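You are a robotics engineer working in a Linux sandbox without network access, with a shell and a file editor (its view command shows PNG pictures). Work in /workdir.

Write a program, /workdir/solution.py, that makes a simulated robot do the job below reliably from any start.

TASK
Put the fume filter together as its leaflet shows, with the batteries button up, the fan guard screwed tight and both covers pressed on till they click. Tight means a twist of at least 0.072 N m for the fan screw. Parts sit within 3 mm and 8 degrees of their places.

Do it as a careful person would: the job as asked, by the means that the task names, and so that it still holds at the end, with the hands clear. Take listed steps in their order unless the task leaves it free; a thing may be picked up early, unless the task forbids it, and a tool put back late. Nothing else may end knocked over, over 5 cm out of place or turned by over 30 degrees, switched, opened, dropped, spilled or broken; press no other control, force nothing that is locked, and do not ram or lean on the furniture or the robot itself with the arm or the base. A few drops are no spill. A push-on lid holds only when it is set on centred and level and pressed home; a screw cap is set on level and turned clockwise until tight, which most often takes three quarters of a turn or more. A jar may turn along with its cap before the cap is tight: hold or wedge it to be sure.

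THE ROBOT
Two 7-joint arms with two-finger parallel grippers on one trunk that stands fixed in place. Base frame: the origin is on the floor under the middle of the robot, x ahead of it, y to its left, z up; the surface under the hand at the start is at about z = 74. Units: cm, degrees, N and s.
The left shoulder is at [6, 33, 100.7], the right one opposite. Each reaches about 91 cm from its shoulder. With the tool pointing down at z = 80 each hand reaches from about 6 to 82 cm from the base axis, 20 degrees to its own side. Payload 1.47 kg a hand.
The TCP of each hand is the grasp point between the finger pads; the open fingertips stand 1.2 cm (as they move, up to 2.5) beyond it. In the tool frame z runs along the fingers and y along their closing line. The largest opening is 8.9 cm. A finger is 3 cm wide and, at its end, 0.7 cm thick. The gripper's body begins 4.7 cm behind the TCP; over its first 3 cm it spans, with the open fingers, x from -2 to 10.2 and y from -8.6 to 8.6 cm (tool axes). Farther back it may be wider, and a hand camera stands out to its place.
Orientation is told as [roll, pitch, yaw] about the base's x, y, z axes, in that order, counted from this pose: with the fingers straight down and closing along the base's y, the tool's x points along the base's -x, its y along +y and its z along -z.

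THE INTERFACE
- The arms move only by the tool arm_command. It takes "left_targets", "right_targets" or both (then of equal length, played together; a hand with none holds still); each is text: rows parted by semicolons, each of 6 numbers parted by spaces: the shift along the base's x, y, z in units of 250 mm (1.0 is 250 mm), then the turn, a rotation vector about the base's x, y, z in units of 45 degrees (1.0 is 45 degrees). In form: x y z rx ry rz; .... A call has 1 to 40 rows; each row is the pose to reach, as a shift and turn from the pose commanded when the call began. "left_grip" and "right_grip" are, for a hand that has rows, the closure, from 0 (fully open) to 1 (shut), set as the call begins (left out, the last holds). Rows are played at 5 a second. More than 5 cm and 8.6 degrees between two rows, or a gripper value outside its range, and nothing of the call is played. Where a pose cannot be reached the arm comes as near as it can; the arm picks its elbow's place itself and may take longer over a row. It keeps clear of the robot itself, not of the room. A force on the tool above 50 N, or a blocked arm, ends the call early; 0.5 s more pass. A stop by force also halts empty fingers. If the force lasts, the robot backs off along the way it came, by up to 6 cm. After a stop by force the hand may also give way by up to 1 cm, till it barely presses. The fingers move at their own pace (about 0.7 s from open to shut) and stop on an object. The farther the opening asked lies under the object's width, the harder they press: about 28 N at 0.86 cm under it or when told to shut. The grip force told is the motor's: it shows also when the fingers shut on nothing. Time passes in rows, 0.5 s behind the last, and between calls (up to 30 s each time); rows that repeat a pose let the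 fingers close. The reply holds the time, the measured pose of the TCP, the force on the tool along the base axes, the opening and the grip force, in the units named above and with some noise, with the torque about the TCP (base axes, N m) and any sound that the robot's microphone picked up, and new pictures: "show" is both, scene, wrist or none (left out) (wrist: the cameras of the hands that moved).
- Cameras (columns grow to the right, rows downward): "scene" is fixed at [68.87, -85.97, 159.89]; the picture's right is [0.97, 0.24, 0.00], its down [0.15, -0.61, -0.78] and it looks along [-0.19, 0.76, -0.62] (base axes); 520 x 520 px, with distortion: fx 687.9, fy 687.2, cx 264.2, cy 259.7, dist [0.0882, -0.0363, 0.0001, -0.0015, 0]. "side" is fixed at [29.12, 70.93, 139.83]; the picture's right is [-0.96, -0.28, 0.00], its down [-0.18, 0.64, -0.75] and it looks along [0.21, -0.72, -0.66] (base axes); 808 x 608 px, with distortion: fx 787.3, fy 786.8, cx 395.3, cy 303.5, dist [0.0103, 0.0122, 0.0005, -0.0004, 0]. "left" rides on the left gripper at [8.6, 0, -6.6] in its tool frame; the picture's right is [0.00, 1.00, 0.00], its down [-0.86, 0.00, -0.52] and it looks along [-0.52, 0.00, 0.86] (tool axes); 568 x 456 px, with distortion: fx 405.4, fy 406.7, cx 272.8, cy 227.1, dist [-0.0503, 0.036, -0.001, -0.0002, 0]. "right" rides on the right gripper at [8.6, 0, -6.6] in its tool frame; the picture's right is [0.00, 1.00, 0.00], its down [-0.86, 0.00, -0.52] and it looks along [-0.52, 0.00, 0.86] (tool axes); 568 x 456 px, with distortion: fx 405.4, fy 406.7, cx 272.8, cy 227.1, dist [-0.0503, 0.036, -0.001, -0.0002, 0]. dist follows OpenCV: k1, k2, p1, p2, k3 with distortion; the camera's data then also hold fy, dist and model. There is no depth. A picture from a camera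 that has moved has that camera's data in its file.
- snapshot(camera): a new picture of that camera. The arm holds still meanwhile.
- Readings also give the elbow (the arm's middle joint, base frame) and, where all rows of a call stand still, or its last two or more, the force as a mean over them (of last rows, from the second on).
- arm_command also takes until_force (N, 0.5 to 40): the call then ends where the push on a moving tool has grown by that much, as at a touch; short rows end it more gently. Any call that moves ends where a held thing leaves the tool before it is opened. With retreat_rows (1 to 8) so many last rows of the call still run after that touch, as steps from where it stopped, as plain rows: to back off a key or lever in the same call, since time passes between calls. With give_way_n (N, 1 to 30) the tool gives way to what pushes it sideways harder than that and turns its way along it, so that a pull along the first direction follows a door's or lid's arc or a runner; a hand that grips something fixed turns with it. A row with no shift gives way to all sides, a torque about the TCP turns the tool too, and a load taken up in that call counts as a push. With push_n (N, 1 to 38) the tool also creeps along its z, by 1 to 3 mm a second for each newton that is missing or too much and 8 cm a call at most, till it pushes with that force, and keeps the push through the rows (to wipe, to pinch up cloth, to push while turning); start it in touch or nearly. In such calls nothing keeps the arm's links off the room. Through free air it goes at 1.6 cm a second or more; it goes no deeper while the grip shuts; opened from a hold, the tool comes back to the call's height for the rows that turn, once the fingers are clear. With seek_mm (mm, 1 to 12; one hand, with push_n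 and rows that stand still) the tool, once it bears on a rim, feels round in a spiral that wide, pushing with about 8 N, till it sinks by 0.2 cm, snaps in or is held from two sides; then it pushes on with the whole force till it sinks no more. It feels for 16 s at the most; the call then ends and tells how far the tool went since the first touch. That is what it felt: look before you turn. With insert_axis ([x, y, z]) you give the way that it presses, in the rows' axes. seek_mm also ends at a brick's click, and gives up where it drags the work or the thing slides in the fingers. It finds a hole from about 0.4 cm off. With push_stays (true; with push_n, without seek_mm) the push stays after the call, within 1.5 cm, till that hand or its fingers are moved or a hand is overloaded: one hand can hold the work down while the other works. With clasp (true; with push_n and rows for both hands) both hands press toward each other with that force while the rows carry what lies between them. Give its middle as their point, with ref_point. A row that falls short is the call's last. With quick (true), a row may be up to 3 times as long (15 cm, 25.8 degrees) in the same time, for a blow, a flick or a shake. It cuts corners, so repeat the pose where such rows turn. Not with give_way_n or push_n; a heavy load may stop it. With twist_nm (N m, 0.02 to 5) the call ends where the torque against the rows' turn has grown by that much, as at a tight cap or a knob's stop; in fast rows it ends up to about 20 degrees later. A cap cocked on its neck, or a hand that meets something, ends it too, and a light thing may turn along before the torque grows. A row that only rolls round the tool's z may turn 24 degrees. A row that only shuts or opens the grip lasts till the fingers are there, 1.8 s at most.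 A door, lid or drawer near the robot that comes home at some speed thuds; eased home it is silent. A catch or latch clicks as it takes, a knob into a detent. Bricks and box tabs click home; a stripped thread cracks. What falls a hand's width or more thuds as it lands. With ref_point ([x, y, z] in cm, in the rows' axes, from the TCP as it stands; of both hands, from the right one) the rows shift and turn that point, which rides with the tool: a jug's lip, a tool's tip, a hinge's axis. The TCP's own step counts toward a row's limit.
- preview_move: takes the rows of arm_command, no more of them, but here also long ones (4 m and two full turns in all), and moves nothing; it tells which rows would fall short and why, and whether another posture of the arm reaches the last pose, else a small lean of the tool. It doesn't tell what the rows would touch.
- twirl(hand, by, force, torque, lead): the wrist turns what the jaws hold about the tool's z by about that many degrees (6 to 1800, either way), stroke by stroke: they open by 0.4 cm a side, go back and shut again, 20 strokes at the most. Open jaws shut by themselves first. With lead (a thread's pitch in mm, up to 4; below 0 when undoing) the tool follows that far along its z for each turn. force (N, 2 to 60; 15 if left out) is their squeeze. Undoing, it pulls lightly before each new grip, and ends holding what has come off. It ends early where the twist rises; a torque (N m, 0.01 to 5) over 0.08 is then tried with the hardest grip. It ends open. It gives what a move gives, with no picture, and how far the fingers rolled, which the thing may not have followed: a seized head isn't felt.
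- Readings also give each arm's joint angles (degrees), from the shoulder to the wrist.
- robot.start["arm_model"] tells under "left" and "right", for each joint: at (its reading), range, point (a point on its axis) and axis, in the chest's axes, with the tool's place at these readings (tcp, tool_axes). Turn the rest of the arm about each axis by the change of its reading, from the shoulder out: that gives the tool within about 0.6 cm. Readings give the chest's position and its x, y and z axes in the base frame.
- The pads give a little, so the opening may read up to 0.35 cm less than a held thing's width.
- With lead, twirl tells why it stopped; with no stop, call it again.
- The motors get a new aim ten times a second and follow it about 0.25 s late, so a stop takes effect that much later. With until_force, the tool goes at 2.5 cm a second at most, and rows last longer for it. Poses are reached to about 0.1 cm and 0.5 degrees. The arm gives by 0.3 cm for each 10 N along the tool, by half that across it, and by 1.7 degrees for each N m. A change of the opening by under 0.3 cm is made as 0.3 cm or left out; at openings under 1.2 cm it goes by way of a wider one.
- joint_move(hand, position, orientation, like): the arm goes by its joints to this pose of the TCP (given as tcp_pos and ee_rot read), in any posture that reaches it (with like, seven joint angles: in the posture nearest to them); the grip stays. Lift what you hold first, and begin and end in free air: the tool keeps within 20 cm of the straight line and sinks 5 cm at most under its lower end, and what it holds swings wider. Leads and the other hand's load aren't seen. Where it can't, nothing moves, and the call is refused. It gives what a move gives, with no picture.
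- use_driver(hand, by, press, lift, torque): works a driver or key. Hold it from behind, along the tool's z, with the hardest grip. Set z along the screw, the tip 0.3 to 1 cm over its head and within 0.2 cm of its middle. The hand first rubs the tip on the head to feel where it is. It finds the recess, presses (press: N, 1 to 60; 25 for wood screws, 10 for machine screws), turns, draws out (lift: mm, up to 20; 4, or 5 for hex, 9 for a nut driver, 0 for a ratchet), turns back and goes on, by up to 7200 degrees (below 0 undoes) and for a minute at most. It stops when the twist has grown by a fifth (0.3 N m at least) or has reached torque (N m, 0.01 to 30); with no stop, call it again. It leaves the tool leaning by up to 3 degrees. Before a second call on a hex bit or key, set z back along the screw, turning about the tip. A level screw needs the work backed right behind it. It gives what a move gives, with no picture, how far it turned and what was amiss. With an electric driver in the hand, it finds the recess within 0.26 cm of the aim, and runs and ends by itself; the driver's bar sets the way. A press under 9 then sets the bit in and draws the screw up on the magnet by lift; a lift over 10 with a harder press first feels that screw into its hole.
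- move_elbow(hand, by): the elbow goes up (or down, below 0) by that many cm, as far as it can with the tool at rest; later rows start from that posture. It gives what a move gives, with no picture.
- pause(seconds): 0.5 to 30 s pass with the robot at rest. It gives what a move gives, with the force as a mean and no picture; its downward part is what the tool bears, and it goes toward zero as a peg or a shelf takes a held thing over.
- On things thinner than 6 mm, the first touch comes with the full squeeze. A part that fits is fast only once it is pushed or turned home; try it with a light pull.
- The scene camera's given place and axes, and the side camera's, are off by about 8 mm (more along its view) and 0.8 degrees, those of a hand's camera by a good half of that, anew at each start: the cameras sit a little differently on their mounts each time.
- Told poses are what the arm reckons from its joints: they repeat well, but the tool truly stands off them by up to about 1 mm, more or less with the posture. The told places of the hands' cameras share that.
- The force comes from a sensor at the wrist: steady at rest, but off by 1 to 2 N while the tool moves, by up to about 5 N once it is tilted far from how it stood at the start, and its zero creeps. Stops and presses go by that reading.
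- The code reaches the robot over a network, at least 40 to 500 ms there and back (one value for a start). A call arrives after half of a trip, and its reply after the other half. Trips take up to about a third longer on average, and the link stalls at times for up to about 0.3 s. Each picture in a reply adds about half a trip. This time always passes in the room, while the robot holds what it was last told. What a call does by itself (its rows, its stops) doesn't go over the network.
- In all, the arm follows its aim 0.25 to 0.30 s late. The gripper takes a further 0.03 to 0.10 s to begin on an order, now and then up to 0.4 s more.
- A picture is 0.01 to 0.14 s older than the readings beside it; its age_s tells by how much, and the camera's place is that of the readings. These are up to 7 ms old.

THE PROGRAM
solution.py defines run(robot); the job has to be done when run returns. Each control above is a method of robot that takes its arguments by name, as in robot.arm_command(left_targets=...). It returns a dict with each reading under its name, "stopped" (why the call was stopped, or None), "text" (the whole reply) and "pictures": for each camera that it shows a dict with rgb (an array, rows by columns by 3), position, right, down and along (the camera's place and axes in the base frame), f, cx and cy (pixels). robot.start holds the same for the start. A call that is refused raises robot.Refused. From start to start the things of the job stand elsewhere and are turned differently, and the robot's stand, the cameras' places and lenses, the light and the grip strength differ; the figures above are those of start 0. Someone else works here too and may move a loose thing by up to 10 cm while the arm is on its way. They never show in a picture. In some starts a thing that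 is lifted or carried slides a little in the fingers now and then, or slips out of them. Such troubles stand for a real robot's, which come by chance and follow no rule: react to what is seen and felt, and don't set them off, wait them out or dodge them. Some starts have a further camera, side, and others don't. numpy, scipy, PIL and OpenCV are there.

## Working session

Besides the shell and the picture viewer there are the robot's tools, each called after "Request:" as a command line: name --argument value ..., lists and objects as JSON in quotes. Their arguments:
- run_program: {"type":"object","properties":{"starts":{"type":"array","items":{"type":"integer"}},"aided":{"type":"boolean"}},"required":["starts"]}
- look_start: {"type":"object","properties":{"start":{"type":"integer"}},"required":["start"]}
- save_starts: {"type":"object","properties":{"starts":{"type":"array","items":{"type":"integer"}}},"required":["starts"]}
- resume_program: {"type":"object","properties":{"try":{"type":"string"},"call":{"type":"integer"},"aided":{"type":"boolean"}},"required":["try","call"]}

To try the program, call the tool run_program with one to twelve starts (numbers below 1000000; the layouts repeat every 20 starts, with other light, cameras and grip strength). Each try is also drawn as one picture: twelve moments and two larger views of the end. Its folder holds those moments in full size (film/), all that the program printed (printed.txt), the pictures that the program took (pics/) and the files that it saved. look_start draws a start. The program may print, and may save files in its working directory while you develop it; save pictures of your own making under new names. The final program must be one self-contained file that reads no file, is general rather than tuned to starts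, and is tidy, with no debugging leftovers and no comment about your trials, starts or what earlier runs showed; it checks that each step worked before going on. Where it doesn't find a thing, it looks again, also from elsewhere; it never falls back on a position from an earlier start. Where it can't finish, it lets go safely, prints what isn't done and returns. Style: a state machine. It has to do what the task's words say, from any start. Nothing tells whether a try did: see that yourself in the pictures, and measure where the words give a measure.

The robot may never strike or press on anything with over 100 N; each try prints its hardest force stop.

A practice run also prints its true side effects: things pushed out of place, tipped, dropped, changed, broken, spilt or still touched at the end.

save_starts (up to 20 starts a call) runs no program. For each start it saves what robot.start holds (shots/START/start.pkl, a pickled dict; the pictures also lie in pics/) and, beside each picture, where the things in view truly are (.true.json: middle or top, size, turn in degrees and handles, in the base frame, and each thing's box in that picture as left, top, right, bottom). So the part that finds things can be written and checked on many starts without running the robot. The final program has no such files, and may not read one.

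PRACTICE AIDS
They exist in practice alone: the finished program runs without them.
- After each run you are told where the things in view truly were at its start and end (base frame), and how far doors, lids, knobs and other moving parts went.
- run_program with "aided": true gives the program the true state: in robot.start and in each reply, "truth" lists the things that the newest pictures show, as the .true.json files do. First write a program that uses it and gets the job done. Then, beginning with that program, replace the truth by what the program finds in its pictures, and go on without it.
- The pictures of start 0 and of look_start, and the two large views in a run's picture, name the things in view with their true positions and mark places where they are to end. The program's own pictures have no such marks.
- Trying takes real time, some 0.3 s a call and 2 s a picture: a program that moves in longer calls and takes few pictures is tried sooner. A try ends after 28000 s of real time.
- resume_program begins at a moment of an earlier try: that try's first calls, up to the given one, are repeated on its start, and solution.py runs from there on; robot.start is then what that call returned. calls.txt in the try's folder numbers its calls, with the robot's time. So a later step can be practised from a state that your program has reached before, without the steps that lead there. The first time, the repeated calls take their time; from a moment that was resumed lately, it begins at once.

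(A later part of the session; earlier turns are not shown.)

```bash
cd /workdir; cat src/g_planning.py src/h_arm.py
```

```text
# --------------------------------------------------------------------------- planning

TRAVEL_HEIGHT = 6.7  # over the board: clear of any part that stands on it
CARRYING_STEP = 3.0  # from one row to the next


class Space:
    """The room that one hand has among the things."""

    def __init__(self, world, hand, without=None):
        self.world, self.hand = world, hand
        self.things = world.things(without)
        if not any(part.kind is DRIVER for part in world.parts):
            self.things += DRIVER.boxes.at(world.housing @ STAND)
        self.solids = self.things + (BENCH_BOXES + UNSEEN_BOXES).at(world.housing) + ARM_BASES

    def room(self, tool, width, load=Boxes(), enough=1.0):
        """The gap that hand, load and arm keep beyond their margins; -inf out of reach."""
        reached = posture(self.hand, tool)
        if reached is None:
            return -math.inf
        width = round(width, 1)
        room = (finger_boxes(width) + load).at(tool).gap(self.things, enough)
        if room > 0:
            room = min(room, hand_boxes(width).at(tool).gap(self.solids, enough + 0.4) - 0.4)
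        if room > 0:
            room = min(room, arm_boxes(reached[1], tool).gap(self.things, enough + 1) - 1)
        return room

    def room_along(self, poses, width, load=Boxes()):
        room = 1.0
        for pose in poses:
            room = min(room, self.room(pose, width, load))
            if room <= 0:
                break
        return room

    def arc(self, start, end, count):
        """So many poses on the tool's way from start to end when the joints turn evenly."""
        first, last = (posture(self.hand, pose)[0] for pose in (start, end))
        return [forward(self.hand, first + share * (last - first))[0] for share in np.arange(1, count + 1) / count]

    def between(self, start, end):
        """Poses on the straight way from start to end, turning as the joints would;
        None where the arm cannot follow them."""
        if any(posture(self.hand, pose) is None for pose in (start, end)):
            return None
        count = math.ceil(max(distance(start, end) / CARRYING_STEP, 1e-6))
        while True:
            poses = [placed_at(turned, shifted[:3, 3]) for turned, shifted
                     in zip(self.arc(start, end, count)[:-1], straight(start, end, count))] + [end]
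            swing = max(swivel(a, b) for a, b in zip([start] + poses, poses))
            if swing < 8:
                break
            count = math.ceil(count * swing / 7.5)
        postures = [posture(self.hand, pose) for pose in [start] + poses]
        if any(reached is None for reached in postures):
            return None
        return poses if np.abs(np.diff([angles for angles, _ in postures], axis=0)).max() < 30 else None

    def swings(self, start, leg, width):
        """As few poses of a leg as will do when the joints swing from each to the next."""
        arc, half = self.arc(start, leg[-1], len(leg)), len(leg) // 2
        if not half or (min(pose[2, 3] for pose in arc) > min(start[2, 3], leg[-1][2, 3]) - 0.8
                        and max(map(distance, arc, leg)) < 14
                        and self.room_along(arc, width) > 0.7 * self.room_along(leg, width)):
            return leg[-1:]
        return self.swings(start, leg[:half], width) + self.swings(leg[half - 1], leg[half:], width)

    def route(self, start, end, width, load=Boxes()):
        """Legs of poses that lead from start to end over the things, or None."""
        if posture(self.hand, end) is None:
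            return None
        wanted = 0.7 * max(0.01, min(self.room(pose, width, load) for pose in (start, end)))
        shoulder = np.array([6.0, 33 * SIDE[self.hand], 0.0])
        low = [(finger_boxes(round(width, 1)) + load).at(pose).corners()[..., 2].min()
               for pose in (start, end)]
        for rise, back in sorted(itertools.product((0, 3, 6, 10, 15), (0, 4, 9, 16)), key=sum):
            level = self.world.level(BOARD_TOP + TRAVEL_HEIGHT + rise)
            stops = [raised(pose, max(0.0, level - under)) for pose, under in zip((start, end), low)]
            stops = [shift(*back * unit((shoulder - pose[:3, 3]) * (1, 0.5, 0))) @ pose for pose in stops]
            legs = [self.between(a, b) for a, b in zip([start] + stops, stops + [end])
                    if not np.allclose(a, b, atol=1e-3)]
            if None not in legs and all(self.room_along(leg, width, load) >= wanted for leg in legs):
                return legs
        return None


def straight(start, end, count):
    """So many poses on the shortest way from start to end, the last at end."""
    spin, way = rotation_vector(end @ inverse(start)), end[:3, 3] - start[:3, 3]
    return [placed_at(nudge(np.r_[0, 0, 0, spin * share]) @ start, start[:3, 3] + way * share)
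            for share in np.arange(1, count + 1) / count]


def squared(kind, hold):
    """How a part at this pose in the tool ends up once the pads have centred and aligned it."""
    own = np.abs(hold[1, :3]).argmax()
    across = kind.is_round and abs(hold[1, 2]) < 0.75
    old = hold[:3, 2 if kind.is_round else own]
    new = old * (1, 0, 1) if across else Y * np.sign(old[1])
    point = place(hold, HEAD * Z * (kind is SCREW and across))
    return shift(*point * (1, 0, 1)) @ turn(np.cross(old, new) + 1e-12, angle_between(old, new)) @ shift(*-point) @ hold


@dataclass
class Transfer:
    """How one hand takes a part and puts it somewhere."""
    hand: str
    part: Part
    grip: Grip
    pose: np.ndarray  # the part's pose, or a turn of it that looks the same
    take: np.ndarray  # the tool's pose when the fingers shut
    opening: float
    cost: float
    goal: np.ndarray = None  # where the part is to be let go, in the housing's frame

    @property
    def hold(self):
        return squared(self.part.kind, inverse(self.take) @ self.pose)


class Planner:
    """Finds grips and places for one part."""

    def __init__(self, world, part, tools):
        self.world, self.part, self.kind, self.tools = world, part, part.kind, tools
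        self.spaces = {hand: Space(world, hand, part) for hand in HANDS}

    def deepest(self, pose, grip, floor=None):
        """How deep the fingers may go on the part at a pose before they meet the floor under it."""
        tool, width = pose @ grip.tool(0), round(grip.width, 1)
        if tool[2, 2] > -0.3:
            return -math.inf
        tips = (finger_boxes(width) + finger_boxes(min(OPEN, width + 1))).at(tool).corners()[::2].reshape(-1, 3)
        gap = (tips[:, 2] - (floor or self.world.floor(tips, self.part))).min()
        return min(grip.most, (gap - (0.0 if self.kind is SCREW else 0.17)) / -tool[2, 2])

    def hover(self, take, opening):
        """The tool's pose from which the part is looked at first."""
        hover = take @ shift(z=-6.5)
        lowest = finger_boxes(round(opening, 1)).at(hover).corners()[..., 2].min()
        return raised(hover, max(0.0, self.world.level(BOARD_TOP + TRAVEL_HEIGHT) - lowest))

    def room_to_take(self, hand, take, width, opening):
        space = self.spaces[hand]
        return min(space.room_along([take] + straight(take, self.hover(take, opening), 3), opening),
                   space.room_along([take, raised(take, 3.0)], width))

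    def effort(self, hand, pose):
        """A cost for poses far from where the hand is, near the end of its reach, or tried in vain."""
        angles = posture(hand, pose)[0]
        tight = np.clip(1 - np.minimum(angles - JOINT_RANGE[:, 0], JOINT_RANGE[:, 1] - angles) / 15, 0, 1)
        now = self.tools[hand]
        vain = sum(distance(pose, mishap) < 1.5 and swivel(pose, mishap) < 20 for mishap in self.world.mishaps)
        return 0.6 * tight.sum() + min(distance(pose, now), 10) / 60 + min(swivel(pose, now), 90) / 300 + vain

    def taking(self, hand, pose, grip, most):
        """The best way to take the part at a pose with a grip, at most so deep; None if there is none."""
        ways = []
        if self.kind.is_round and abs(pose[2, 2]) < 0.99:
            pose = frame(pose[:3, 2], np.cross(Z, pose[:3, 2]), pose[:3, 3])
        for variant in (pose @ spin for spin in self.kind.turns):
            roll = abs(variant[2] @ grip.pose[:, 1])
            if roll > (0.3 if self.kind.is_round else 0.45):
                continue
            depth = min(most, self.deepest(variant, grip))
            if depth < grip.least:
                continue
            take = variant @ grip.tool(depth)
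            for spare in (1.8, 0.9):
                opening = min(OPEN, grip.width + spare)
                room = self.room_to_take(hand, take, grip.width, opening)
                if room > 0.2:
                    cost = grip.cost + 2.8 - room - spare + most - depth + 3 * roll + self.effort(hand, take)
                    ways.append(Transfer(hand, self.part, grip, variant, take, opening, cost))
                if room > 0.2 or room == -math.inf:
                    break
        return cheapest(ways)

    def putting(self, transfer, goals):
        """The transfer with the best of the goals, or None where the hand has no room at any."""
        space, hold, width, ways = self.spaces[transfer.hand], transfer.hold, transfer.grip.width, []
        for goal in goals:
            put = goal @ inverse(hold)
            room = min(space.room(put, width),
                       space.room_along([put, raised(put, 2.5), raised(put, 5)], min(OPEN, width + 0.7)))
            if room > 0.08:
                ways.append(replace(transfer, goal=inverse(self.world.housing) @ goal,
                                    cost=transfer.cost + 1 - room + self.effort(transfer.hand, put) / 2))
        return cheapest(ways)

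    def transfers(self, pose, goals, grips, floor):
        """Transfers from a pose to one of the goals, over a floor: the best for each grip and hand."""
        for grip in sorted(grips, key=lambda grip: grip.cost):
            most = self.deepest(goals[0], grip, self.world.level(floor))
            for hand in HANDS if most >= grip.least else ():
                transfer = self.taking(hand, pose, grip, most)
                transfer = transfer and self.putting(transfer, goals)
                if transfer:
                    yield transfer

    def fitting(self, seat, pose=None):
        """The best transfer straight to a seat, which is given in the housing's frame; or None."""
        goals = [self.world.housing @ seat @ spin for spin in self.kind.turns if spin[2, 2] > 0]
        return cheapest(self.transfers(self.part.pose if pose is None else pose, goals,
                                       [grip for grip in self.kind.grips if grip.fits], COLLAR + 0.05))

    def driving_attitude(self, hand, head, hold):
        """The tool's attitude for driving a screw: upright if the arm reaches that, else leaning a little."""
        inward = np.cross(head - (6, 33 * SIDE[hand], 0), Z)
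        for lean in range(7):
            attitude = turn(inward, lean) @ facing(hand, 90)
            pose = placed_at(attitude, head - attitude[:3, :3] @ place(hold, DRIVER_TIP * Z))
            if self.spaces[hand].room_along([pose, raised(pose, 3.0)], DRIVER.size[1]) > 0:
                return attitude
        return None

    def driving(self, screws):
        """The best way to take the driver from behind, by a hand that reaches these screws; or None."""
        ways = []
        for hand, grip in itertools.product(HANDS, (grip for grip in DRIVER.grips if grip.tilt < 1)):
            transfer = self.part.pose[2, 2] > 0.98 and self.taking(hand, self.part.pose, grip, grip.most)
            attitudes = [self.driving_attitude(hand, place(screw, -SCREW_TIP * Z), transfer.hold)
                         for screw in screws] if transfer else [None]
            if all(attitude is not None for attitude in attitudes):
                lean = max(angle_between(attitude[:3, 2], -Z) for attitude in attitudes)
                back = frame(Z, (inverse(self.world.housing) @ transfer.pose)[:3, 1], STAND[:3, 3])
                ways.append(replace(transfer, cost=transfer.cost + lean, goal=back))
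        return cheapest(ways)

    def spots(self, rest):
        """Free places on the board for the part in a rest, the roomiest near the housing first."""
        things, found, spots = self.spaces["right"].things, [], []
        probe = Boxes.rod(0.5, 0.2, 3.0)
        reach = np.linalg.norm(place(rest, self.kind.hull)[:, :2], axis=1).max()
        for x, y in itertools.product(range(-27, 28, 3), range(-18, 8, 3)):
            spot = self.world.housing @ shift(x, y, BOARD_TOP)
            room = probe.at(spot).gap(things, 9.0) - reach
            if room > 0.6:
                found.append((math.hypot(x, y + 12) / 6 - min(room, 4.5), spot))
        for _, spot in sorted(found, key=lambda entry: entry[0]):
            if all(distance(spot, other) > 5 for other in spots):
                spots.append(spot)
        return spots[:8]

    def prospect(self, seat, pose, handy):
        """What the next transfer would cost from a pose: to the seat from a handy rest, else upright."""
        if handy:
            transfer = self.fitting(seat, pose)
        else:
            transfer = cheapest(self.taking(hand, pose, grip, grip.most) for hand in HANDS
                                for grip in self.kind.grips if abs(grip.tilt - 45) < 1)
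        return transfer.cost if transfer else math.inf

    def placings(self, seat):
        """Groups of poses in which the part would be good to be had: one group for each spot and rest."""
        for rest in (rest for rest in self.kind.rests if rest[2, 2] > -0.5):
            for spot in self.spots(rest):
                poses = [spot @ turn(Z, yaw) @ self.kind.resting(rest) for yaw in range(0, 360, 30)]
                period = 12 if rest[2, 2] < 0.99 else 1 if self.kind.is_round else 6
                costs = [self.prospect(seat, pose, rest is self.kind.rests[0]) for pose in poses[:period]]
                good = [pose for pose, cost in zip(poses, itertools.cycle(costs)) if cost < min(costs) + 0.5]
                if good:
                    yield good

    def staging(self, seat):
        """A transfer to a free place from which the part is better to be had, or None."""
        grips = [grip for grip in self.kind.grips
                 if any(self.taking(hand, self.part.pose, grip, grip.most) for hand in HANDS)]
        for goals in self.placings(seat) if grips else ():
            transfer = cheapest(itertools.islice(self.transfers(self.part.pose, goals, grips, BOARD_TOP), 6))
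            if transfer:
                return transfer
        return None


def cheapest(transfers):
    return min(filter(None, transfers), key=lambda transfer: transfer.cost, default=None)

# --------------------------------------------------------------------------- moving

class Arm:
    """One arm: keeps track of the commanded pose and moves by absolute poses."""

    def __init__(self, robot, hand):
        self.robot, self.hand, self.mount = robot, hand, Mount()
        self.reading = robot.start
        self.commanded = self.told
        self.gripped = None  # the opening at which the fingers stopped on a part
        self.sounds = ""

    def read(self, name):
        return self.reading[f"{self.hand}_{name}"]

    @property
    def told(self):
        pose = shift(*self.read("tcp_pos"))
        pose[:3, :3] = Rotation.from_euler("xyz", self.read("ee_rot"), degrees=True).as_matrix()
        return pose @ DOWN

    @property
    def tool(self):
        return self.mount.base @ self.told @ self.mount.tool

    @property
    def aim(self):
        return self.mount.base @ self.commanded @ self.mount.tool

    @property
    def width(self):
        return self.read("grip_width")

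    def as_told(self, pose):
        return inverse(self.mount.base) @ pose @ inverse(self.mount.tool)

    def call(self, control, **arguments):
        self.reading = getattr(self.robot, control)(**arguments)
        self.sounds += str(self.reading.get("heard") or "")
        if self.gripped and self.width < self.gripped - 0.3:
            self.gripped, self.commanded = None, self.told
            raise Trouble("the part has left the fingers")
        return self.reading["stopped"]

    def play(self, poses, opening=None, **options):
        """Plays poses as rows. Returns why the call was stopped, or None."""
        poses = [self.as_told(pose) for pose in poses]
        rows = [np.r_[(pose[:3, 3] - self.commanded[:3, 3]) / 25,
                      rotation_vector(pose @ inverse(self.commanded)) / 45] for pose in poses]
        options[f"{self.hand}_targets"] = ";".join(" ".join(f"{v:.6f}" for v in row) for row in rows)
        if opening is not None:
            options[f"{self.hand}_grip"] = float(np.clip(1 - opening / OPEN, 0, 1))
        stopped = self.call("arm_command", **options)
        strayed = stopped or distance(self.told, poses[-1]) > 1.5 or "push_n" in options
        self.commanded = self.told if strayed else poses[-1]
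        return stopped

    def glide(self, target, step=3.0, rest=0, **options):
        """Goes straight to a pose, step cm a row, and stays there for rest rows."""
        count = math.ceil(max(distance(target, self.aim) / step, swivel(target, self.aim) / 7, 1e-6))
        return self.play(straight(self.aim, target, min(count, 40 - rest)) + [target] * rest, **options)

    def follow(self, legs):
        """Plays the legs of a route, coming to rest at each corner."""
        poses = [pose for leg in legs for pose in leg + leg[-1:]]
        for first in range(0, len(poses), 40):
            stopped = self.play(poses[first:first + 40])
            if stopped:
                return stopped
        return None

    def steer(self, target, steps=3, **options):
        """Goes to a pose in a few calls, each making up for what the one before fell short."""
        for pose in straight(self.tool, target, steps):
            stopped = self.glide(pose @ inverse(self.tool) @ self.aim, 0.5, **options)
            if stopped:
                return stopped
        return None

    def feel(self, target, force, step=0.5):
        """Goes to a pose, or as far as a touch: a stop past which a further go does not get."""
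        for go in range(4):
            before = self.tool
            if not self.glide(target, step, until_force=force):
                return False
            if go and distance(before, self.tool) < 0.1:
                break
        return True

    def press(self, pushes):
        """Presses along the tool, ever harder, till something is heard to snap. Returns whether it was."""
        for push in pushes:
            if "snap" not in self.sounds:
                self.play([self.aim] * 8, push_n=push)
        return "snap" in self.sounds

    def set_opening(self, opening):
        self.gripped = None
        self.play([self.aim], opening)

    def swing(self, target):
        """Goes by the joints to a pose in free air. Unlike rows, this ends in the posture that was planned."""
        told = self.as_told(target)
        angles = Rotation.from_matrix((told @ inverse(DOWN))[:3, :3]).as_euler("xyz", degrees=True)
        stopped = self.call("joint_move", hand=self.hand, position=told[:3, 3].tolist(),
                            orientation=angles.tolist(), like=posture(self.hand, target)[0].tolist())
        self.commanded = self.told if stopped else told
        return stopped

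    def look(self):
        return View(self.robot.snapshot(camera=self.hand)["pictures"][self.hand], self.width, self.mount)


GLANCES = ((0, 0), (90, 0), (90, 50), (180, 10), (45, 15), (135, 15), (90, 31), (0, 15), (45, -10))


def parked(hand):
    return placed_at(facing(hand, 60), (28, SIDE[hand] * 50, 105))


class Rig:
    """The two arms at the bench: one works while the other waits aside."""

    def __init__(self, robot, world):
        self.world = world
        self.arms = {hand: Arm(robot, hand) for hand in HANDS}
        self.arm = self.arms["right"]
        self.part = self.hold = None  # the part in the fingers, and its pose in the tool
        self.hold_seen = False        # whether the last look bore that pose out

    @property
    def load(self):
        return self.part.kind.boxes.at(self.hold) if self.part else Boxes()

    @property
    def held(self):
        return self.arm.tool @ self.hold

    def use(self, hand):
        if hand != self.arm.hand:
            self.travel(parked(self.arm.hand))
            self.arm = self.arms[hand]

    def rise(self):
        """Goes straight up until the fingers and their load are over the parts."""
        lowest = (finger_boxes(round(self.arm.width, 1)) + self.load).at(self.arm.tool).corners()[..., 2].min()
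        way = self.world.level(BOARD_TOP + TRAVEL_HEIGHT) - lowest
        if way > 0.1:
            self.arm.glide(raised(self.arm.aim, way), 2.0)

    def travel(self, goal):
        """Goes to a pose over the things: with a load on a straight way, else by the joints."""
        arm, space = self.arm, Space(self.world, self.arm.hand, self.part)
        legs = space.route(arm.aim, goal, arm.width, self.load)
        if legs is None and not self.part:
            self.rise()
            arm.swing(parked(arm.hand))
            legs = space.route(arm.aim, goal, arm.width)
        if legs is None:
            raise Trouble("the arm finds no way")
        if self.part:
            stopped = arm.follow(legs)
        else:
            stopped = any(arm.swing(pose) for leg in legs for pose in space.swings(arm.aim, leg, arm.width))
        if stopped or distance(arm.tool, goal) > 0.8 or swivel(arm.tool, goal) > 3:
            raise Trouble("the arm was stopped on its way")

    def outlook(self, hand, yaw, pitch, point, away):
        """A free pose from which the hand's camera sees a point from about so far; or None."""
        space = Space(self.world, hand)
        for more in range(0, 10, 2):
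            pose = aimed_at(facing(hand, yaw, pitch), point, away + more)
            lowest = (finger_boxes(OPEN) + hand_boxes(OPEN)).at(pose).corners()[..., 2].min()
            if lowest > self.world.level(BOARD_TOP + TRAVEL_HEIGHT) and space.room(pose, OPEN) > 0.6:
                return pose
        return None

    def views_from(self, hand, poses):
        self.use(hand)
        views = []
        for pose in poses:
            self.travel(pose)
            views.append(self.arm.look())
        return views

    def views_of(self, point, away=19):
        """Up to four views of a point from different sides, by the hand that is best placed for it."""
        poses = {hand: [self.outlook(hand, yaw, pitch, point, away) for yaw, pitch in GLANCES] for hand in HANDS}
        hand = max(HANDS, key=lambda hand: 2 * sum(pose is not None for pose in poses[hand][:4])
                   + 1.5 * (hand == self.arm.hand) + SIDE[hand] * point[1] / 20)
        return self.views_from(hand, [pose for pose in poses[hand] if pose is not None][:4])

    def grasp(self, transfer):
        """Shuts the fingers on a part and checks that they hold it as planned."""
        arm, kind, width = self.arm, transfer.part.kind, transfer.grip.width
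        hold = squared(kind, inverse(arm.tool) @ transfer.pose)
        arm.set_opening(0.0 if kind in (SCREW, DRIVER) else width - 0.9)
        least = width - 0.4 if kind is not SCREW else 0.8 if transfer.grip.fits else 0.35
        if not least < arm.width < width + (0.4 if kind is not SCREW or transfer.grip.fits else 1.5):
            arm.set_opening(transfer.opening)
            raise Trouble("the fingers missed the part")
        arm.gripped, self.part, self.hold = arm.width, transfer.part, hold

    def check_hold(self, views):
        """Measures how the part sits in the fingers, where it may have slid. The views show it
        before different grounds. A screw's lean cannot be told from them, so that is left as it is."""
        view, kind = views[-1], self.part.kind
        views, guess = [other.as_from(view) for other in views], view.tool @ self.hold
        pivot = placed_at(view.tool, guess[:3, 3])
        if kind is SCREW:
            fit = fit_pose(views, kind.edges, guess, (0.01, 0.01, 0.15, 0.1, 0.1, 0.1), NEAR[1:], pivot=guess)
            firm = slid = fit  #DEV
        else:
            firm = fit_pose(views, kind.edges, guess, (0.1, 0.03, 0.03, 0.2, 0.3, 0.2), NEAR[1:], pivot=pivot)
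            slid = max((fit_pose(views, kind.edges, raised(pivot @ turn(Y, spin) @ inverse(pivot) @ guess, -sag),
                                 (0.3, 0.03, 0.3, 0.2, 5, 0.2), NEAR, pivot=pivot)
                        for sag in (0, 0.3, 0.7) for spin in (0, -8, 8)), key=lambda fit: fit.share)
            fit = slid if slid.share > firm.share + 0.15 else firm
        note("hold", kind.name, six(inverse(pivot) @ fit.pose @ inverse(guess) @ pivot), round(firm.share, 2), round(slid.share, 2), fit.count); show(view, kind.edges, fit.pose, "hold")  #DEV
        self.hold_seen = fit.share > 0.3
        if self.hold_seen:
            self.hold = inverse(view.tool) @ fit.pose

    def come_down(self, tool):
        """Brings the held part down to a pose of the tool and checks its hold. Returns the last view."""
        self.travel(raised(tool, 2.5))
        views = [self.arm.look()]
        self.arm.glide(tool, 1.0, until_force=5)
        views.append(self.arm.look())
        self.check_hold(views)
        return views[-1]

    def carrying(self, pose, over=0.0):
        """The tool's pose that has the held part so far over a pose."""
        return raised(pose, over) @ inverse(self.hold)

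    def lower(self, pose, force, rim=0.0, beyond=0.3):
        """Lowers the held part to a little beyond a pose, or till it bears on something; it creeps
        past a rim that lies so far over the pose. Returns how far over the pose it ends."""
        for over, step in ((max(rim - 0.3, -beyond), 0.06), (-beyond, 0.3)):
            way = pose[2, 3] + over - self.held[2, 3]
            if way < -0.1 and self.arm.feel(raised(self.arm.aim, way), force, step):
                break
        note("lowered", six(shift(*-pose[:3, 3]) @ self.held @ inverse(pose) @ shift(*pose[:3, 3])))  #DEV
        return self.held[2, 3] - pose[2, 3]

    def release(self):
        self.part.pose = self.held
        self.arm.set_opening(np.clip(self.arm.width + 0.8, 1.8, OPEN))
        self.part = self.hold = None
        self.arm.glide(raised(self.arm.aim, 5), 2.0)
```

```bash
cd /workdir; cat src/i_job.py
```

```text
# --------------------------------------------------------------------------- the job

@dataclass(eq=False)
class Step:
    """A part goes into its seat, which is given in the housing's frame."""
    kind: Kind
    seat: np.ndarray
    entry: float       # how far over its seat the part meets the rim
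    fall: float = 0.0  # how far over its seat it is let go
    part: Part = None  # the part, once it is in the seat
    tight: bool = False


def leaflet_steps():
    return ([Step(BATTERY, shift(WELL_X, side * WELL_Y, -0.6), 3.6) for side in (1, -1)]
            + [Step(kind, shift(x, 0, -0.6), 3.6) for kind, (x, _) in zip((FILTER, CARTRIDGE, CARTRIDGE), SLOTS)]
            + [Step(FAN, shift(FAN_X, 0, 0.7), 0.4), Step(GUARD, shift(FAN_X, 0, 1.28), 0.57)]
            + [Step(SCREW, shift(FAN_X, side * SCREW_Y, 1.3), 1.73, 1.0) for side in (1, -1)]
            + [Step(DRIVER, STAND, 3.0), Step(BLUE_COVER, shift(-2.1, 0, 1.2), 2.0),
               Step(GREEN_COVER, shift(WELL_X, 0, 1.2), 2.0)])


class State(enum.Enum):
    CALIBRATE = enum.auto()
    SURVEY = enum.auto()
    PLAN = enum.auto()
    TAKE = enum.auto()
    DRIVE = enum.auto()
    FIT = enum.auto()
    PRESS = enum.auto()
    CHECK = enum.auto()
    SET_DOWN = enum.auto()
    LOCATE = enum.auto()
    RECOVER = enum.auto()
    FINISH = enum.auto()
    END = enum.auto()


FIRST_LOOKS = ((55, -6, 32), (55, -6, 42), (55, -18, 36), (55, 8, 36), (44, 0, 36))
CALIBRATION_VIEWS = ((90, 31, 28), (0, 0, 20), (90, 0, 18), (90, 31, 19), (180, 15, 20), (270, 0, 18))
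SURVEY_ATTITUDES = ((90, 31), (0, 5), (90, 0))
PECKS = 0.13 * np.array([(1, 0), (-1, 0), (0.3, 1), (-0.3, -1), (2, 0), (-2, 0), (-1, 1), (1, -1)])
COVERS = (BLUE_COVER, GREEN_COVER)
MOST_SETBACKS = 10  # for each step
TIGHTENING = 0.11   # N m
TIGHT_TIP = 2.0     # the height of the driver's tip in a screw that is all the way down


class Job:
    """The state machine: each state is a method that returns the next state."""

    def __init__(self, robot):
        self.robot, self.world = robot, World()
        self.rig = Rig(robot, self.world)
        self.steps = leaflet_steps()
        self.state = State.CALIBRATE
        self.calibrated = False
        self.surveys = self.setbacks = 0
        self.part = self.transfer = self.then = None  # what is being moved, how, and to what end

    @property
    def arm(self):
        return self.rig.arm

    @property
    def step(self):
        return next((step for step in self.steps if not step.part), None)

    @property
    def loose_screws(self):
        return [step for step in self.steps if step.kind is SCREW and not step.tight]

    def planner(self, part):
        return Planner(self.world, part, {hand: arm.aim for hand, arm in self.rig.arms.items()})

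    def run(self):
        while self.state is not State.END:
            checkpoint(self)  #DEV
            try:
                self.state = getattr(self, self.state.name.lower())()
            except (Trouble, self.robot.Refused) as trouble:
                print(f"{self.state.name.lower()}, {self.step.kind.name if self.step else 'end'}: {trouble}")
                note("TROUBLE", trouble)  #DEV
                self.setbacks += 1
                self.state = State.RECOVER
            if self.setbacks > MOST_SETBACKS and self.state is not State.END:
                self.state = State.FINISH if self.setbacks <= MOST_SETBACKS + 3 else State.END
        self.report()

    def report(self):
        undone = [step.kind.name for step in self.steps if not step.part]
        undone += ["tightening a screw"] * len(self.loose_screws)
        print("Not done: " + ", ".join(undone) if undone else "The fume filter is put together.")

    # ----- finding things

    def calibrate(self):
        """Finds the housing, and from it how the cameras and fingers of both hands sit."""
        world, rig = self.world, self.rig
        for hand in reversed(HANDS):
            rig.arms[hand].set_opening(OPEN)
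            rig.arms[hand].swing(parked(hand))
        rig.arm = rig.arms["right"]
        x, y, away = FIRST_LOOKS[self.setbacks % len(FIRST_LOOKS)]
        self.arm.swing(aimed_at(facing("right", 90, 31), np.array([x, y, DECK]), away))
        housing, match = spot_housing(self.arm.look())
        if match < 0.4:
            raise Trouble("the housing is not seen")
        world.housing, world.leaflet = housing, housing @ shift(0, 13.5, TABLE_TOP) @ turn(X, LEAFLET_SLOPE)
        for hand in HANDS:
            mount = rig.arms[hand].mount = Mount()
            poses = [aimed_at(facing(hand, yaw, pitch), world.housing[:3, 3], away + self.setbacks)
                     for yaw, pitch, away in CALIBRATION_VIEWS]
            poses = [pose for pose in poses if Space(world, hand).room(pose, OPEN) > 0.3]
            housing = calibrate(rig.views_from(hand, poses), world.housing) if poses else None
            if housing is None:
                raise Trouble("the housing is not seen clearly")
            if hand == "right":
                world.housing = housing
            mount.base = world.housing @ inverse(housing)
        self.calibrated, self.setbacks = True, 0
        return State.SURVEY

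    def survey(self):
        """Looks over the whole bench, each time from other places, and takes stock of the loose parts."""
        world, rig, views = self.world, self.rig, []
        yaw, pitch = SURVEY_ATTITUDES[self.surveys % len(SURVEY_ATTITUDES)]
        end = 30 + 3 * (self.surveys % 4)
        for hand in sorted(HANDS, key=lambda hand: hand != self.arm.hand):
            spots = [(-SIDE[hand] * x, y, BOARD_TOP) for y, xs in ((4, (2, 16, end)), (-13, (end, 16, 2)))
                     for x in xs]
            poses = [rig.outlook(hand, yaw, pitch, spot, 28) for spot in place(world.housing, spots)]
            views += rig.views_from(hand, [pose for pose in poses if pose is not None])
        if self.surveys:
            world.follow(views)
        elif (foot := spot_leaflet(views, world.housing)) is not None:
            world.leaflet = foot
        self.surveys += 1
        world.parts = [part for part in world.parts if part.fitted]
        for kind in KINDS:
            self.take_stock(kind, views)
        if not world.loose(self.step.kind):
            self.part = None
            raise Trouble("the part is not found")
        return State.PLAN

    def take_stock(self, kind, views):
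        """Finds the parts of a kind in the views; a doubtful find is looked at from close by."""
        world, shunned = self.world, []
        if kind is DRIVER and not any(part.kind is DRIVER for part in world.parts):
            pose, merit = Search(world, kind, views).in_stand()
            note("driver", six(inverse(world.housing) @ pose), merit)  #DEV
            if merit > 0.3:
                world.parts.append(Part(kind, pose))
        thorough = self.surveys > 1 and kind is self.step.kind
        while sum(part.kind is kind for part in world.parts) < kind.count and len(shunned) < 3:
            found = Search(world, kind, views).best(thorough or bool(shunned), shunned)
            if not found or found[1] < 0.15:
                return
            note("found", kind.name, six(inverse(world.housing) @ found[0]), round(found[1], 2))  #DEV
            part = Part(kind, found[0])
            world.parts.append(part)
            if not (found[1] > 0.5 and world.stands_plainly(part) or self.inspect(part)):
                world.parts.remove(part)
                shunned.append(found[0])

    def inspect(self, part, away=19):
        """Looks for a part round its last known place, from several sides. Returns whether it is found."""
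        for _ in range(3):
            point = part.pose[:3, 3]
            views = self.rig.views_of(point, away)
            search = Search(self.world, part.kind, views, part)
            found = views and search.near(point)
            note("inspect", part.kind.name, found and (six(inverse(self.world.housing) @ found[0]), round(found[1], 2)))  #DEV
            if not found or found[1] < (0.4 if away < 25 else 0.25):
                return False
            part.pose = search.righted(found[0], views)
            for view in views: show(view, part.kind.edges, part.pose, "inspect")  #DEV
            if away < 25 and np.linalg.norm(part.pose[:3, 3] - point) < 5:
                return True
            away = 19
        return False

    def locate(self):
        """Finds the part in hand again: in its seat, near its last place, or by a new survey."""
        world, part = self.world, self.part
        seat = world.housing @ self.step.seat
        if part.kind is self.step.kind and distance(part.pose, seat) < 8:
            if self.is_seated(self.rig.views_of(place(seat, part.kind.size[2] / 2 * Z))):
                return State.PRESS if part.kind in COVERS and not self.step.tight else self.step_done()
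        x, y, _ = part.pose[:3, 3]
        part.pose = placed_at(part.pose, (x, y, world.floor(part.pose[None, :3, 3], part)[0] + 1))
        return State.PLAN if self.inspect(part) or self.inspect(part, 32) else State.SURVEY

    def is_seated(self, views):
        """Whether the views show the part in the step's seat; if so, its pose is set to that."""
        if not views:
            return False
        kind, seat = self.part.kind, self.world.housing @ self.step.seat
        search = Search(self.world, kind, views, self.part)
        if kind is SCREW:
            seated = not self.world.lacks_screw(seat, views)
            seat = self.world.housing @ self.step.seat
        elif kind is DRIVER:
            seat, merit = search.in_stand()
            seated = merit > 0.3
            note("seated?", six(inverse(self.world.housing) @ seat), round(merit, 2))  #DEV
        else:
            pose, merit = search.fitted(seat, views, (0.1, 0.1, 0.3, 1.5, 1.5, 1.5))
            seated = merit > 0.4 and distance(pose, seat) < 0.3 + 0.2 * (kind in COVERS) and swivel(pose, seat) < 5
            note("seated?", six(inverse(seat) @ pose), round(merit, 2)); show(views[0], kind.edges, pose, "seat")  #DEV
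        if seated:
            self.part.pose = seat
        return seated

    # ----- moving a part

    def plan(self):
        """Picks a transfer: into the seat, else to a better place, else of a neighbour out of the way."""
        step = self.step
        if step is None:
            return State.FINISH
        planners = [self.planner(part) for part in self.world.loose(step.kind)]
        if not planners:
            return State.SURVEY
        self.part, goal = planners[0].part, raised(step.seat, step.fall)
        self.transfer, self.then = None, State.DRIVE
        if step.kind is DRIVER and self.loose_screws:
            self.transfer = planners[0].driving([screw.part.pose for screw in self.loose_screws])
        if not self.transfer:
            self.transfer, self.then = cheapest(planner.fitting(goal) for planner in planners), State.FIT
        if not self.transfer:
            near = [part for part in self.world.parts if not part.fitted and part.kind not in (step.kind, DRIVER)
                    and distance(part.pose, self.part.pose) < 14]
            planners += map(self.planner, sorted(near, key=lambda part: distance(part.pose, self.part.pose)))
            stagings = (planner.staging(self.seat_of(planner.kind)) for planner in planners)
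            self.transfer, self.then = next(filter(None, stagings), None), State.SET_DOWN
        if not self.transfer:
            raise Trouble("there is no way to take the part")
        self.part = self.transfer.part
        t = self.transfer; note("plan", self.part.kind.name, t.hand, self.then.name, "tilt", round(t.grip.tilt), "w", t.grip.width, round(t.opening, 1), "cost", round(t.cost, 2), six(inverse(self.world.housing) @ t.pose), six(t.goal))  #DEV
        return State.TAKE

    def seat_of(self, kind):
        return next(raised(step.seat, step.fall) for step in self.steps if step.kind is kind and not step.part)

    def sight(self, slack):
        """Looks at the part that is to be taken, and moves the grip along with it."""
        transfer, view = self.transfer, self.arm.look()
        pose, merit = Search(self.world, self.part.kind, [view], self.part).track(transfer.pose, [view])
        note("sight", six(shift(*-transfer.pose[:3, 3]) @ pose @ inverse(transfer.pose) @ shift(*transfer.pose[:3, 3])), round(merit, 2)); show(view, self.part.kind.edges, pose, "sight")  #DEV
        if merit < (0.3 if self.part.kind is DRIVER else 0.4) or distance(pose, transfer.pose) > slack:
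            raise Trouble("the part is not where it was")
        transfer.take = pose @ inverse(transfer.pose) @ transfer.take
        transfer.pose = self.part.pose = pose

    def take(self):
        """Goes to the part by sight, grips it and lifts it."""
        transfer, rig, planner = self.transfer, self.rig, self.planner(self.part)
        rig.use(transfer.hand)
        arm = self.arm
        arm.set_opening(transfer.opening)
        rig.travel(planner.hover(transfer.take, transfer.opening))
        self.sight(1.0)
        if planner.room_to_take(transfer.hand, transfer.take, transfer.grip.width, transfer.opening) < 0.08:
            self.setbacks += 0.5
            return State.PLAN
        self.world.mishaps.append(transfer.take)
        if arm.feel(raised(transfer.take, 0.5), 4, 1.0):
            raise Trouble("the fingers met something")
        self.sight(0.4)
        if self.part.kind is SCREW:  # it is so low that the fingertips have to touch what it lies on
            arm.steer(raised(transfer.take, 0.3), 2)
            if arm.feel(raised(arm.aim, -0.6), 2, 0.15):
                transfer.pose = raised(transfer.pose, arm.tool[2, 3] - transfer.take[2, 3])
        else:
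            arm.steer(transfer.take, 1, until_force=4)
        note("at take", six(inverse(transfer.take) @ arm.tool))  #DEV
        rig.grasp(transfer)
        self.world.mishaps.clear()
        arm.glide(raised(arm.aim, 4.0 if self.part.kind is DRIVER else 3.0), 1.5)
        return self.then

    def set_down(self):
        """Stands the held part on a free place."""
        rig = self.rig
        goal = self.world.housing @ self.transfer.goal
        rig.come_down(rig.carrying(goal, 1.5))
        self.arm.glide(rig.carrying(goal, 0.5), 0.5, until_force=3)
        rig.lower(goal, 2)
        rig.release()
        self.setbacks += 0.5
        rig.rise()
        return State.PLAN if self.inspect(self.part) else State.LOCATE

    def aim_point(self, view):
        """The pose at which the held part is to be let go, as a view from over the seat shows it."""
        world, step, load = self.world, self.step, self.rig.load.at(view.tool).grown(0.1)
        if step.kind is not DRIVER:
            world.follow([view], self.part, load)
        goal = world.housing @ self.transfer.goal
        if step.kind is SCREW:
            goal = placed_at(goal, world.screw_hole(goal, [view], load) + (step.fall - step.entry - SCREW_TIP) * Z)
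        return goal

    def fit(self):
        """Brings the held part over its seat, aims by sight, lowers it by feel and lets go."""
        rig, arm, step = self.rig, self.arm, self.step
        rim = step.entry - step.fall
        for _ in range(2):
            view = rig.come_down(rig.carrying(self.world.housing @ self.transfer.goal, rim + 1.0))
            if not rig.hold_seen:
                raise Trouble("the part is not seen in the fingers")
            goal = self.aim_point(view)
            if Space(self.world, arm.hand, self.part).room(rig.carrying(goal, 0.3), arm.width) < 0:
                raise Trouble("the part has slid too far in the fingers")
            arm.steer(rig.carrying(goal, rim + 0.25))
            note("aimed", six(shift(*-goal[:3, 3]) @ rig.held @ inverse(goal) @ shift(*goal[:3, 3])))  #DEV
            arm.sounds = ""
            if self.insert(goal, rim):
                step.tight = step.kind in COVERS and arm.press((12, 22))
                rig.release()
                return State.PRESS if step.kind in COVERS and not step.tight else State.CHECK
            arm.glide(raised(arm.aim, goal[2, 3] + rim + 1.0 - rig.held[2, 3]), 1.0)
        raise Trouble("the part does not go in")

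    def insert(self, goal, rim):
        """Lowers the held part into its seat, feeling round where it is caught. Returns whether it is in."""
        rig, arm, kind = self.rig, self.arm, self.part.kind
        enough = 0.6 if kind in COVERS else 0.3  # a cover stops short, on its catch

        def goes_in():
            return (rig.lower(goal, 2, rim, -0.1) if kind is SCREW else rig.lower(goal, 3, rim)) < enough

        ahead = frame(Z, np.cross(Z, arm.tool[:3, 2]) + 1e-9)[:3, :2]
        for peck in PECKS if kind is SCREW else ():  # dragged over the guard, it would turn in the fingers
            if goes_in():
                return True
            arm.look()  #DEV
            arm.glide(raised(arm.aim, goal[2, 3] + rim + 0.4 - rig.held[2, 3]), 0.5)
            arm.steer(rig.carrying(shift(*ahead @ peck) @ goal, rim + 0.2), 2)
            note("peck", six(shift(*-goal[:3, 3]) @ rig.held @ inverse(goal) @ shift(*goal[:3, 3])))  #DEV
        if goes_in():
            return True
        arm.look()  #DEV
        arm.play([arm.aim], push_n=3 if kind is SCREW else 8, seek_mm=5 if kind is DRIVER else 2.5)
        note("sought", six(shift(*-goal[:3, 3]) @ rig.held @ inverse(goal) @ shift(*goal[:3, 3])), arm.reading["text"].split("chest axes")[1][70:])  #DEV
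        return goes_in()

    def press(self):
        """Presses a cover that has not clicked yet, with the shut fingers on its middle."""
        rig, arm = self.rig, self.arm
        top = place(self.world.housing @ self.step.seat, self.part.kind.size[2] / 2 * Z)
        pose = placed_at(facing(arm.hand, 90), top + fingertip(0) * Z)
        rig.rise()
        arm.set_opening(0)
        rig.travel(raised(pose, 3))
        arm.sounds = ""
        arm.feel(raised(pose, -0.5), 3)
        self.step.tight = arm.press((12, 25, 38)) or arm.tool[2, 3] - pose[2, 3] < 0.1
        arm.glide(raised(pose, 6), 2.0)
        arm.set_opening(OPEN)
        if not self.step.tight:
            raise Trouble("the cover does not click")
        return State.CHECK

    def check(self):
        """Sees whether the part that was let go is in its seat."""
        if not self.is_seated([self.arm.look()]):
            raise Trouble("the part is not seen in its seat")
        return self.step_done()

    def step_done(self):
        if self.part.kind is DRIVER and self.loose_screws:
            self.setbacks += 1
            for step in self.loose_screws:
                if self.world.lacks_screw(step.part.pose, self.rig.views_of(step.part.pose[:3, 3])):
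                    self.world.parts.remove(step.part)
                    step.part = None
        else:
            self.part.fitted, self.step.part, self.setbacks = True, self.part, 0
        self.part = self.transfer = None
        return State.PLAN

    # ----- screws

    def drive(self):
        """Tightens the screws with the driver in the hand; it then goes back into its stand."""
        for step in 2 * self.loose_screws:
            step.tight = step.tight or self.tighten(step.part.pose)
        return State.FIT

    def tighten(self, screw):
        """Drives the screw at a pose. Returns whether it ends all the way down and tight."""
        rig, arm, world = self.rig, self.arm, self.world
        head = place(screw, -SCREW_TIP * Z)
        attitude = self.planner(self.part).driving_attitude(arm.hand, head, rig.hold)
        if attitude is None:
            return False

        def tip_at(point):
            return placed_at(attitude, point - attitude[:3, :3] @ place(rig.hold, DRIVER_TIP * Z))

        view = rig.come_down(tip_at(head + 2 * Z))
        if not rig.hold_seen or angle_between(rig.hold[:3, 2], -Z) > 3:
            return False
        hole = world.screw_hole(screw, [view], rig.load.at(view.tool).grown(0.1))
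        if looks_empty(view, hole):
            return False
        arm.steer(tip_at(np.r_[hole[:2], head[2] + 0.6]))
        for _ in range(3):
            stopped = arm.call("use_driver", hand=arm.hand, by=3600, press=10, lift=4, torque=TIGHTENING)
            arm.commanded = arm.told
            note(arm.reading["text"].split("chest axes")[1][70:], "tip", place(inverse(self.world.housing) @ rig.held, DRIVER_TIP * Z))  #DEV
            if stopped:
                break
        down = abs(place(rig.held, DRIVER_TIP * Z)[2] - world.level(TIGHT_TIP)) < 0.3
        arm.glide(raised(arm.aim, 3.0), 1.0)
        arm.swing(tip_at(head + 3 * Z))
        return down and "twist has grown" in (stopped or "")

    # ----- setbacks and the end

    def recover(self):
        """Sets a held part down for a new grip, where that can be done; else looks for the part again."""
        rig = self.rig
        if not self.calibrated:
            return State.CALIBRATE
        if rig.part and not self.arm.gripped:
            rig.part.pose, rig.part, rig.hold = rig.held, None, None
        rig.rise()
        if not rig.part:
            return State.LOCATE if self.part else State.PLAN
        self.transfer.take, self.transfer.pose = self.arm.tool, rig.held
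        planner = self.planner(rig.part)
        placings = () if rig.part.kind is DRIVER else planner.placings(self.seat_of(rig.part.kind))
        transfer = next(filter(None, (planner.putting(self.transfer, goals) for goals in placings)), None)
        if transfer:
            self.transfer, self.then = transfer, State.SET_DOWN
        return self.then

    def finish(self):
        """Lets go of what is still held, where it bears on something, and takes the hand aside."""
        rig = self.rig
        if rig.part and self.arm.gripped:
            self.arm.feel(raised(self.arm.aim, self.world.level(TABLE_TOP) - rig.held[2, 3]), 3, 1.0)
            rig.release()
        rig.part = None
        if self.calibrated:
            rig.rise()
            rig.travel(parked(self.arm.hand))
        return State.END


def run(robot):
    Job(robot).run()
```

```bash
cd /workdir; cat tmp/dev.py; cat tmp/lg.sh; cat tmp/ov.py; cat tmp/crop.py; cat tmp/rp.py; cat tmp/build.py
```

```text
import pickle, os, time, io
np.set_printoptions(precision=2, suppress=True, linewidth=200)
LOG = None
T0 = time.time()
CALLS = [0]
def note(*words):
    global LOG
    if LOG is None: LOG = open('log.txt', 'a')
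    print(*words, file=LOG, flush=True)
def six(pose):
    return np.r_[pose[:3, 3], rotation_vector(pose)].round(2)
class Spy:
    def __init__(self, robot): self.robot, self.start, self.Refused = robot, robot.start, robot.Refused
    def __getattr__(self, control):
        def call(**arguments):
            try: r = getattr(self.robot, control)(**arguments)
            except self.Refused as e:
                CALLS[0] += 1; note(f'  #{CALLS[0]} REFUSED {control}', str(e)[:200]); raise
            CALLS[0] += 1
            if control == 'snapshot':
                note(f'  #{CALLS[0]} look {arguments["camera"]}'); return r
            hand = arguments.get('hand') or ('left' if 'left_targets' in arguments else 'right')
            opts = {k.replace(hand + '_', ''): (round(float(v), 3) if isinstance(v, float) else v) for k, v in arguments.items() if not k.endswith('targets') and k not in ('position', 'orientation', 'like', 'hand')}
            rows = arguments.get(hand + '_targets', '').count(';') + 1
            extra = {k: v for k, v in r.items() if not k.startswith(('left_', 'right_', 'chest', 'stopped', 'right ', 'left ')) and k not in ('time', 'text', 'pictures', 'truth') and v}
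            g = lambda n: r[hand + '_' + n]
            note(f"  #{CALLS[0]} t={r['time']:.1f} {hand[0]} {control[:9]} n={rows} {opts} p={g('tcp_pos')} r={g('ee_rot')} f={g('force')} w={g('grip_width')} j={np.round(g('joint angles')).astype(int).tolist()}", (r['stopped'] or '').split(';')[0][10:], extra or '')
            return r
        return call
_look = Arm.look
def look(self):
    view = _look(self); view.name = CALLS[0]; return view
Arm.look = look
SHOWN = []
def show(view, edges, pose, label):
    m = find_marks(view, edges, pose, 2, view.fingers())
    with open('shown.pkl', 'ab') as f:
        pickle.dump((view.name, label, view.project(place(pose, m.points)).astype(np.float32), view.project(pose[:3, 3]), view.width, pose), f)
class Saver(pickle.Pickler):
    def persistent_id(self, o):
        if isinstance(o, Spy): return 'robot'
        if isinstance(o, Kind): return 'K' + o.name
        if isinstance(o, State): return 'S' + o.name
        if isinstance(o, type) and o.__name__ in globals() and o.__module__ == Job.__module__: return 'C' + o.__name__
class Loader(pickle.Unpickler):
    robot = None
    def persistent_load(self, p):
        if p == 'robot': return self.robot
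        return {'K': lambda n: [k for k in KINDS if k.name == n][0], 'S': lambda n: State[n], 'C': lambda n: globals()[n]}[p[0]](p[1:])
def checkpoint(job):
    note(f'== {job.state.name} @{CALLS[0]} {job.step.kind.name if job.step else ""} setbacks={job.setbacks} cpu={time.process_time():.0f} wall={time.time()-T0:.0f}')
    for arm in job.rig.arms.values(): arm.reading = {k: v for k, v in arm.reading.items() if k not in ('pictures', 'truth')}
    with open('states.pkl', 'ab') as f:
        b = io.BytesIO(); Saver(b).dump(job); pickle.dump((CALLS[0], job.state.name, b.getvalue()), f)
def load_job(folder, call, robot=None, name=None):
    with open(f'/workdir/runs/{folder}/states.pkl', 'rb') as f:
        while True:
            n, state, blob = pickle.load(f)
            if n == call and name in (None, state): break
    loader = Loader(io.BytesIO(blob)); loader.robot = robot
    return loader.load()
RESUME = None
def run(robot):
    robot = Spy(robot)
    if RESUME:
        job = load_job(*RESUME[:2], robot); CALLS[0] = RESUME[1]
        job.rig.arm.reading = robot.start
    else:
        job = Job(robot)
    try: job.run()
    except Exception:
        import traceback; note(traceback.format_exc()); raise
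    note('END', f'cpu={time.process_time():.0f}')
MOST_SETBACKS = 5
#!/bin/bash
# lg.sh run from to [all]
cut -c1-330 /workdir/runs/$1/log.txt | awk -v a=$2 -v b=$3 '{ if (match($0,/^  #[0-9]+/)) n=substr($0,4,RLENGTH-3)+0; if (n>=a && n<=b) print }' | grep -v "^  #.*look" | sed 's/ arm_comma//; s/the force on the tool changed by as much as was asked/TOUCH/; s/ j=\[[^]]*\]//; s/until_force/uf/; s/ ([a-z]* hand)://; s/np.float64//g; s/array//g; s/  */ /g; s/\[ /[/g' | { [ "$4" ] && cat || grep -v "t=.* n=[0-9]* {} .*[0-9] *$"; }
"""ov.py run calls(a-b or a,b) [labels] [radius] [scale]: overlay crops"""
import sys,pickle,glob,cv2,numpy as np
def items(run):
    with open(f'/workdir/runs/{run}/shown.pkl','rb') as f:
        while True:
            try: yield pickle.load(f)
            except EOFError: return
def pics(run):
    import re,os
    looks=[int(m.group(1)) for l in open(f'/workdir/runs/{run}/log.txt') for m in [re.match(r'  #(\d+) look',l)] if m]
    files=sorted((f for f in glob.glob(f'/workdir/runs/{run}/pics/*.png') if not os.path.basename(f).startswith('000_')),key=lambda f:int(os.path.basename(f).split('_')[0]))
    return dict(zip(looks,files[-len(looks):]))
def tile(im,pts,c,r,S,text):
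    c=np.round(c if c is not None else (284,260)).astype(int); c=np.clip(c,r,np.array(im.shape[1::-1])-r)
    a=cv2.resize(im[c[1]-r:c[1]+r,c[0]-r:c[0]+r],None,fx=S,fy=S,interpolation=cv2.INTER_CUBIC); a=(255*(a/255.)**.75).astype(np.uint8)
    for q in (pts-(c-r)+.5)*S-.5: cv2.circle(a,tuple((q*16).astype(int)),12,(0,0,255),-1,16,4)
    cv2.putText(a,text,(3,14),0,.45,(0,255,255),1,16); return a
def grid(T,out='/workdir/tmp/m.png',W=1300):
    n=max(1,min(len(T),W//T[0].shape[1])); T=T+[np.zeros_like(T[0])]*(-len(T)%n)
    cv2.imwrite(out,np.vstack([np.hstack(T[i:i+n]) for i in range(0,len(T),n)]))
if __name__=='__main__':
    T=[]; r=int(sys.argv[1]); S=float(sys.argv[2])
    for spec in sys.argv[3:]:
        run,calls,*lab=spec.split(':'); P=pics(run)
        want=set()
        for c in calls.split(','): a,*b=map(int,c.split('-')); want|=set(range(a,(b or [a])[0]+1))
        seen=set()
        for n,label,pts,c,*_ in items(run):
            if n in want and (not lab or label in lab[0].split(',')): T.append(tile(cv2.imread(P[n]),pts,c,r,S,f'{run[9:]} {n} {label}')); seen.add(n)
        if not lab or 'raw' in lab[0]: T+=[tile(cv2.imread(P[n]),np.zeros((0,2)),None,r,S,f'{run[9:]} {n}') for n in sorted(want) if n in P and n not in seen]
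    grid(T)
"""crop.py RUN calls x,y,z(housing frame) radius scale: raw crops round a point"""
import sys; sys.path.insert(0,'/workdir/tmp')
from rp import *
R=Run(sys.argv[1]); pt=np.array(eval(sys.argv[3]),float); r=int(sys.argv[4]); S=float(sys.argv[5]); T=[]
want=[]
for c in sys.argv[2].split(','): a,*b=map(int,c.split('-')); want+=R.looks(a,(b or [a])[0])
for n in want:
    job=R.job(n); v=R.view(n,job); c=v.project(place(job.world.housing,pt))
    T.append(ov.tile(bgr(v),np.zeros((0,2)),c,r,S,str(n)))
ov.grid(T)
"""replay helpers: states and views of a run"""
import sys,re; sys.path.insert(0,'/workdir/tmp')
from lib import *
import _all, ov
class Run:
    def __init__(s,name):
        s.name=name; s.P=ov.pics(name); s.lines=open(f'/workdir/runs/{name}/log.txt').read().splitlines()
        s.width={}; w={'r':OPEN,'l':OPEN}; s.hand={}
        for l in s.lines:
            m=re.match(r'  #(\d+) t=\S+ (\w) .* w=([\d.]+)',l)
            if m: w[m.group(2)]=float(m.group(3))
            m=re.match(r'  #(\d+) look (\w+)',l)
            if m: s.width[int(m.group(1))]=w[m.group(2)[0]]; s.hand[int(m.group(1))]=m.group(2)
        s.states=[]
        with open(f'/workdir/runs/{name}/states.pkl','rb') as f:
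            while True:
                try: s.states.append(pickle.load(f))
                except EOFError: break
    def job(s,call,state=None):
        n,st,blob=[x for x in s.states if x[0]<=call and state in (None,x[1])][-1]
        return Loader(io.BytesIO(blob)).load()
    def view(s,n,job):
        f=s.P[n]; p=json.load(open(f[:-4]+'.json')); p['rgb']=cv2.imread(f)[...,::-1]
        v=View(p,s.width[n],job.rig.arms[s.hand[n]].mount); v.name=n; return v
    def looks(s,a,b): return [n for n in sorted(s.P) if a<=n<=b]
    def spans(s,state):
        return [(x[0],y[0]) for x,y in zip(s.states,s.states[1:]) if x[1]==state]
    def noted(s,prefix):
        out=[];n=0
        for l in s.lines:
            m=re.match(r'  #(\d+)',l)
            if m: n=int(m.group(1))
            if l.startswith(prefix): out.append((n,l))
        return out
def tile(v,edges,pose,r=100,S=2,text='',screens=Boxes(),c=None):
    m=find_marks(v,edges,pose,2,screens+v.fingers())
    return ov.tile(bgr(v),v.project(place(pose,m.points)),v.project(pose[:3,3]) if c is None else c,r,S,f'{v.name} {text}')
"""build.py final | dev [run call] [extra.py]"""
import glob,sys
src=''.join(open(f).read() for f in ['/workdir/src/head.py']+sorted(glob.glob('/workdir/src/[a-z]_*.py')))
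args=sys.argv[2:]
if sys.argv[1]=='final':
    src=''.join(l for l in src.splitlines(True) if '#DEV' not in l)
else:
    src+=open('/workdir/tmp/dev.py').read()
    for f in [a for a in args if a.endswith('.py')]: src+=open(f).read()
    args=[a for a in args if not a.endswith('.py')]
    if args: src+=f'RESUME = ({args[0]!r}, {args[1]})\n'
open('/workdir/solution.py','w').write(src.rstrip()+'\n')
compile(src,'solution.py','exec'); print(len(src.splitlines()),'lines')
```

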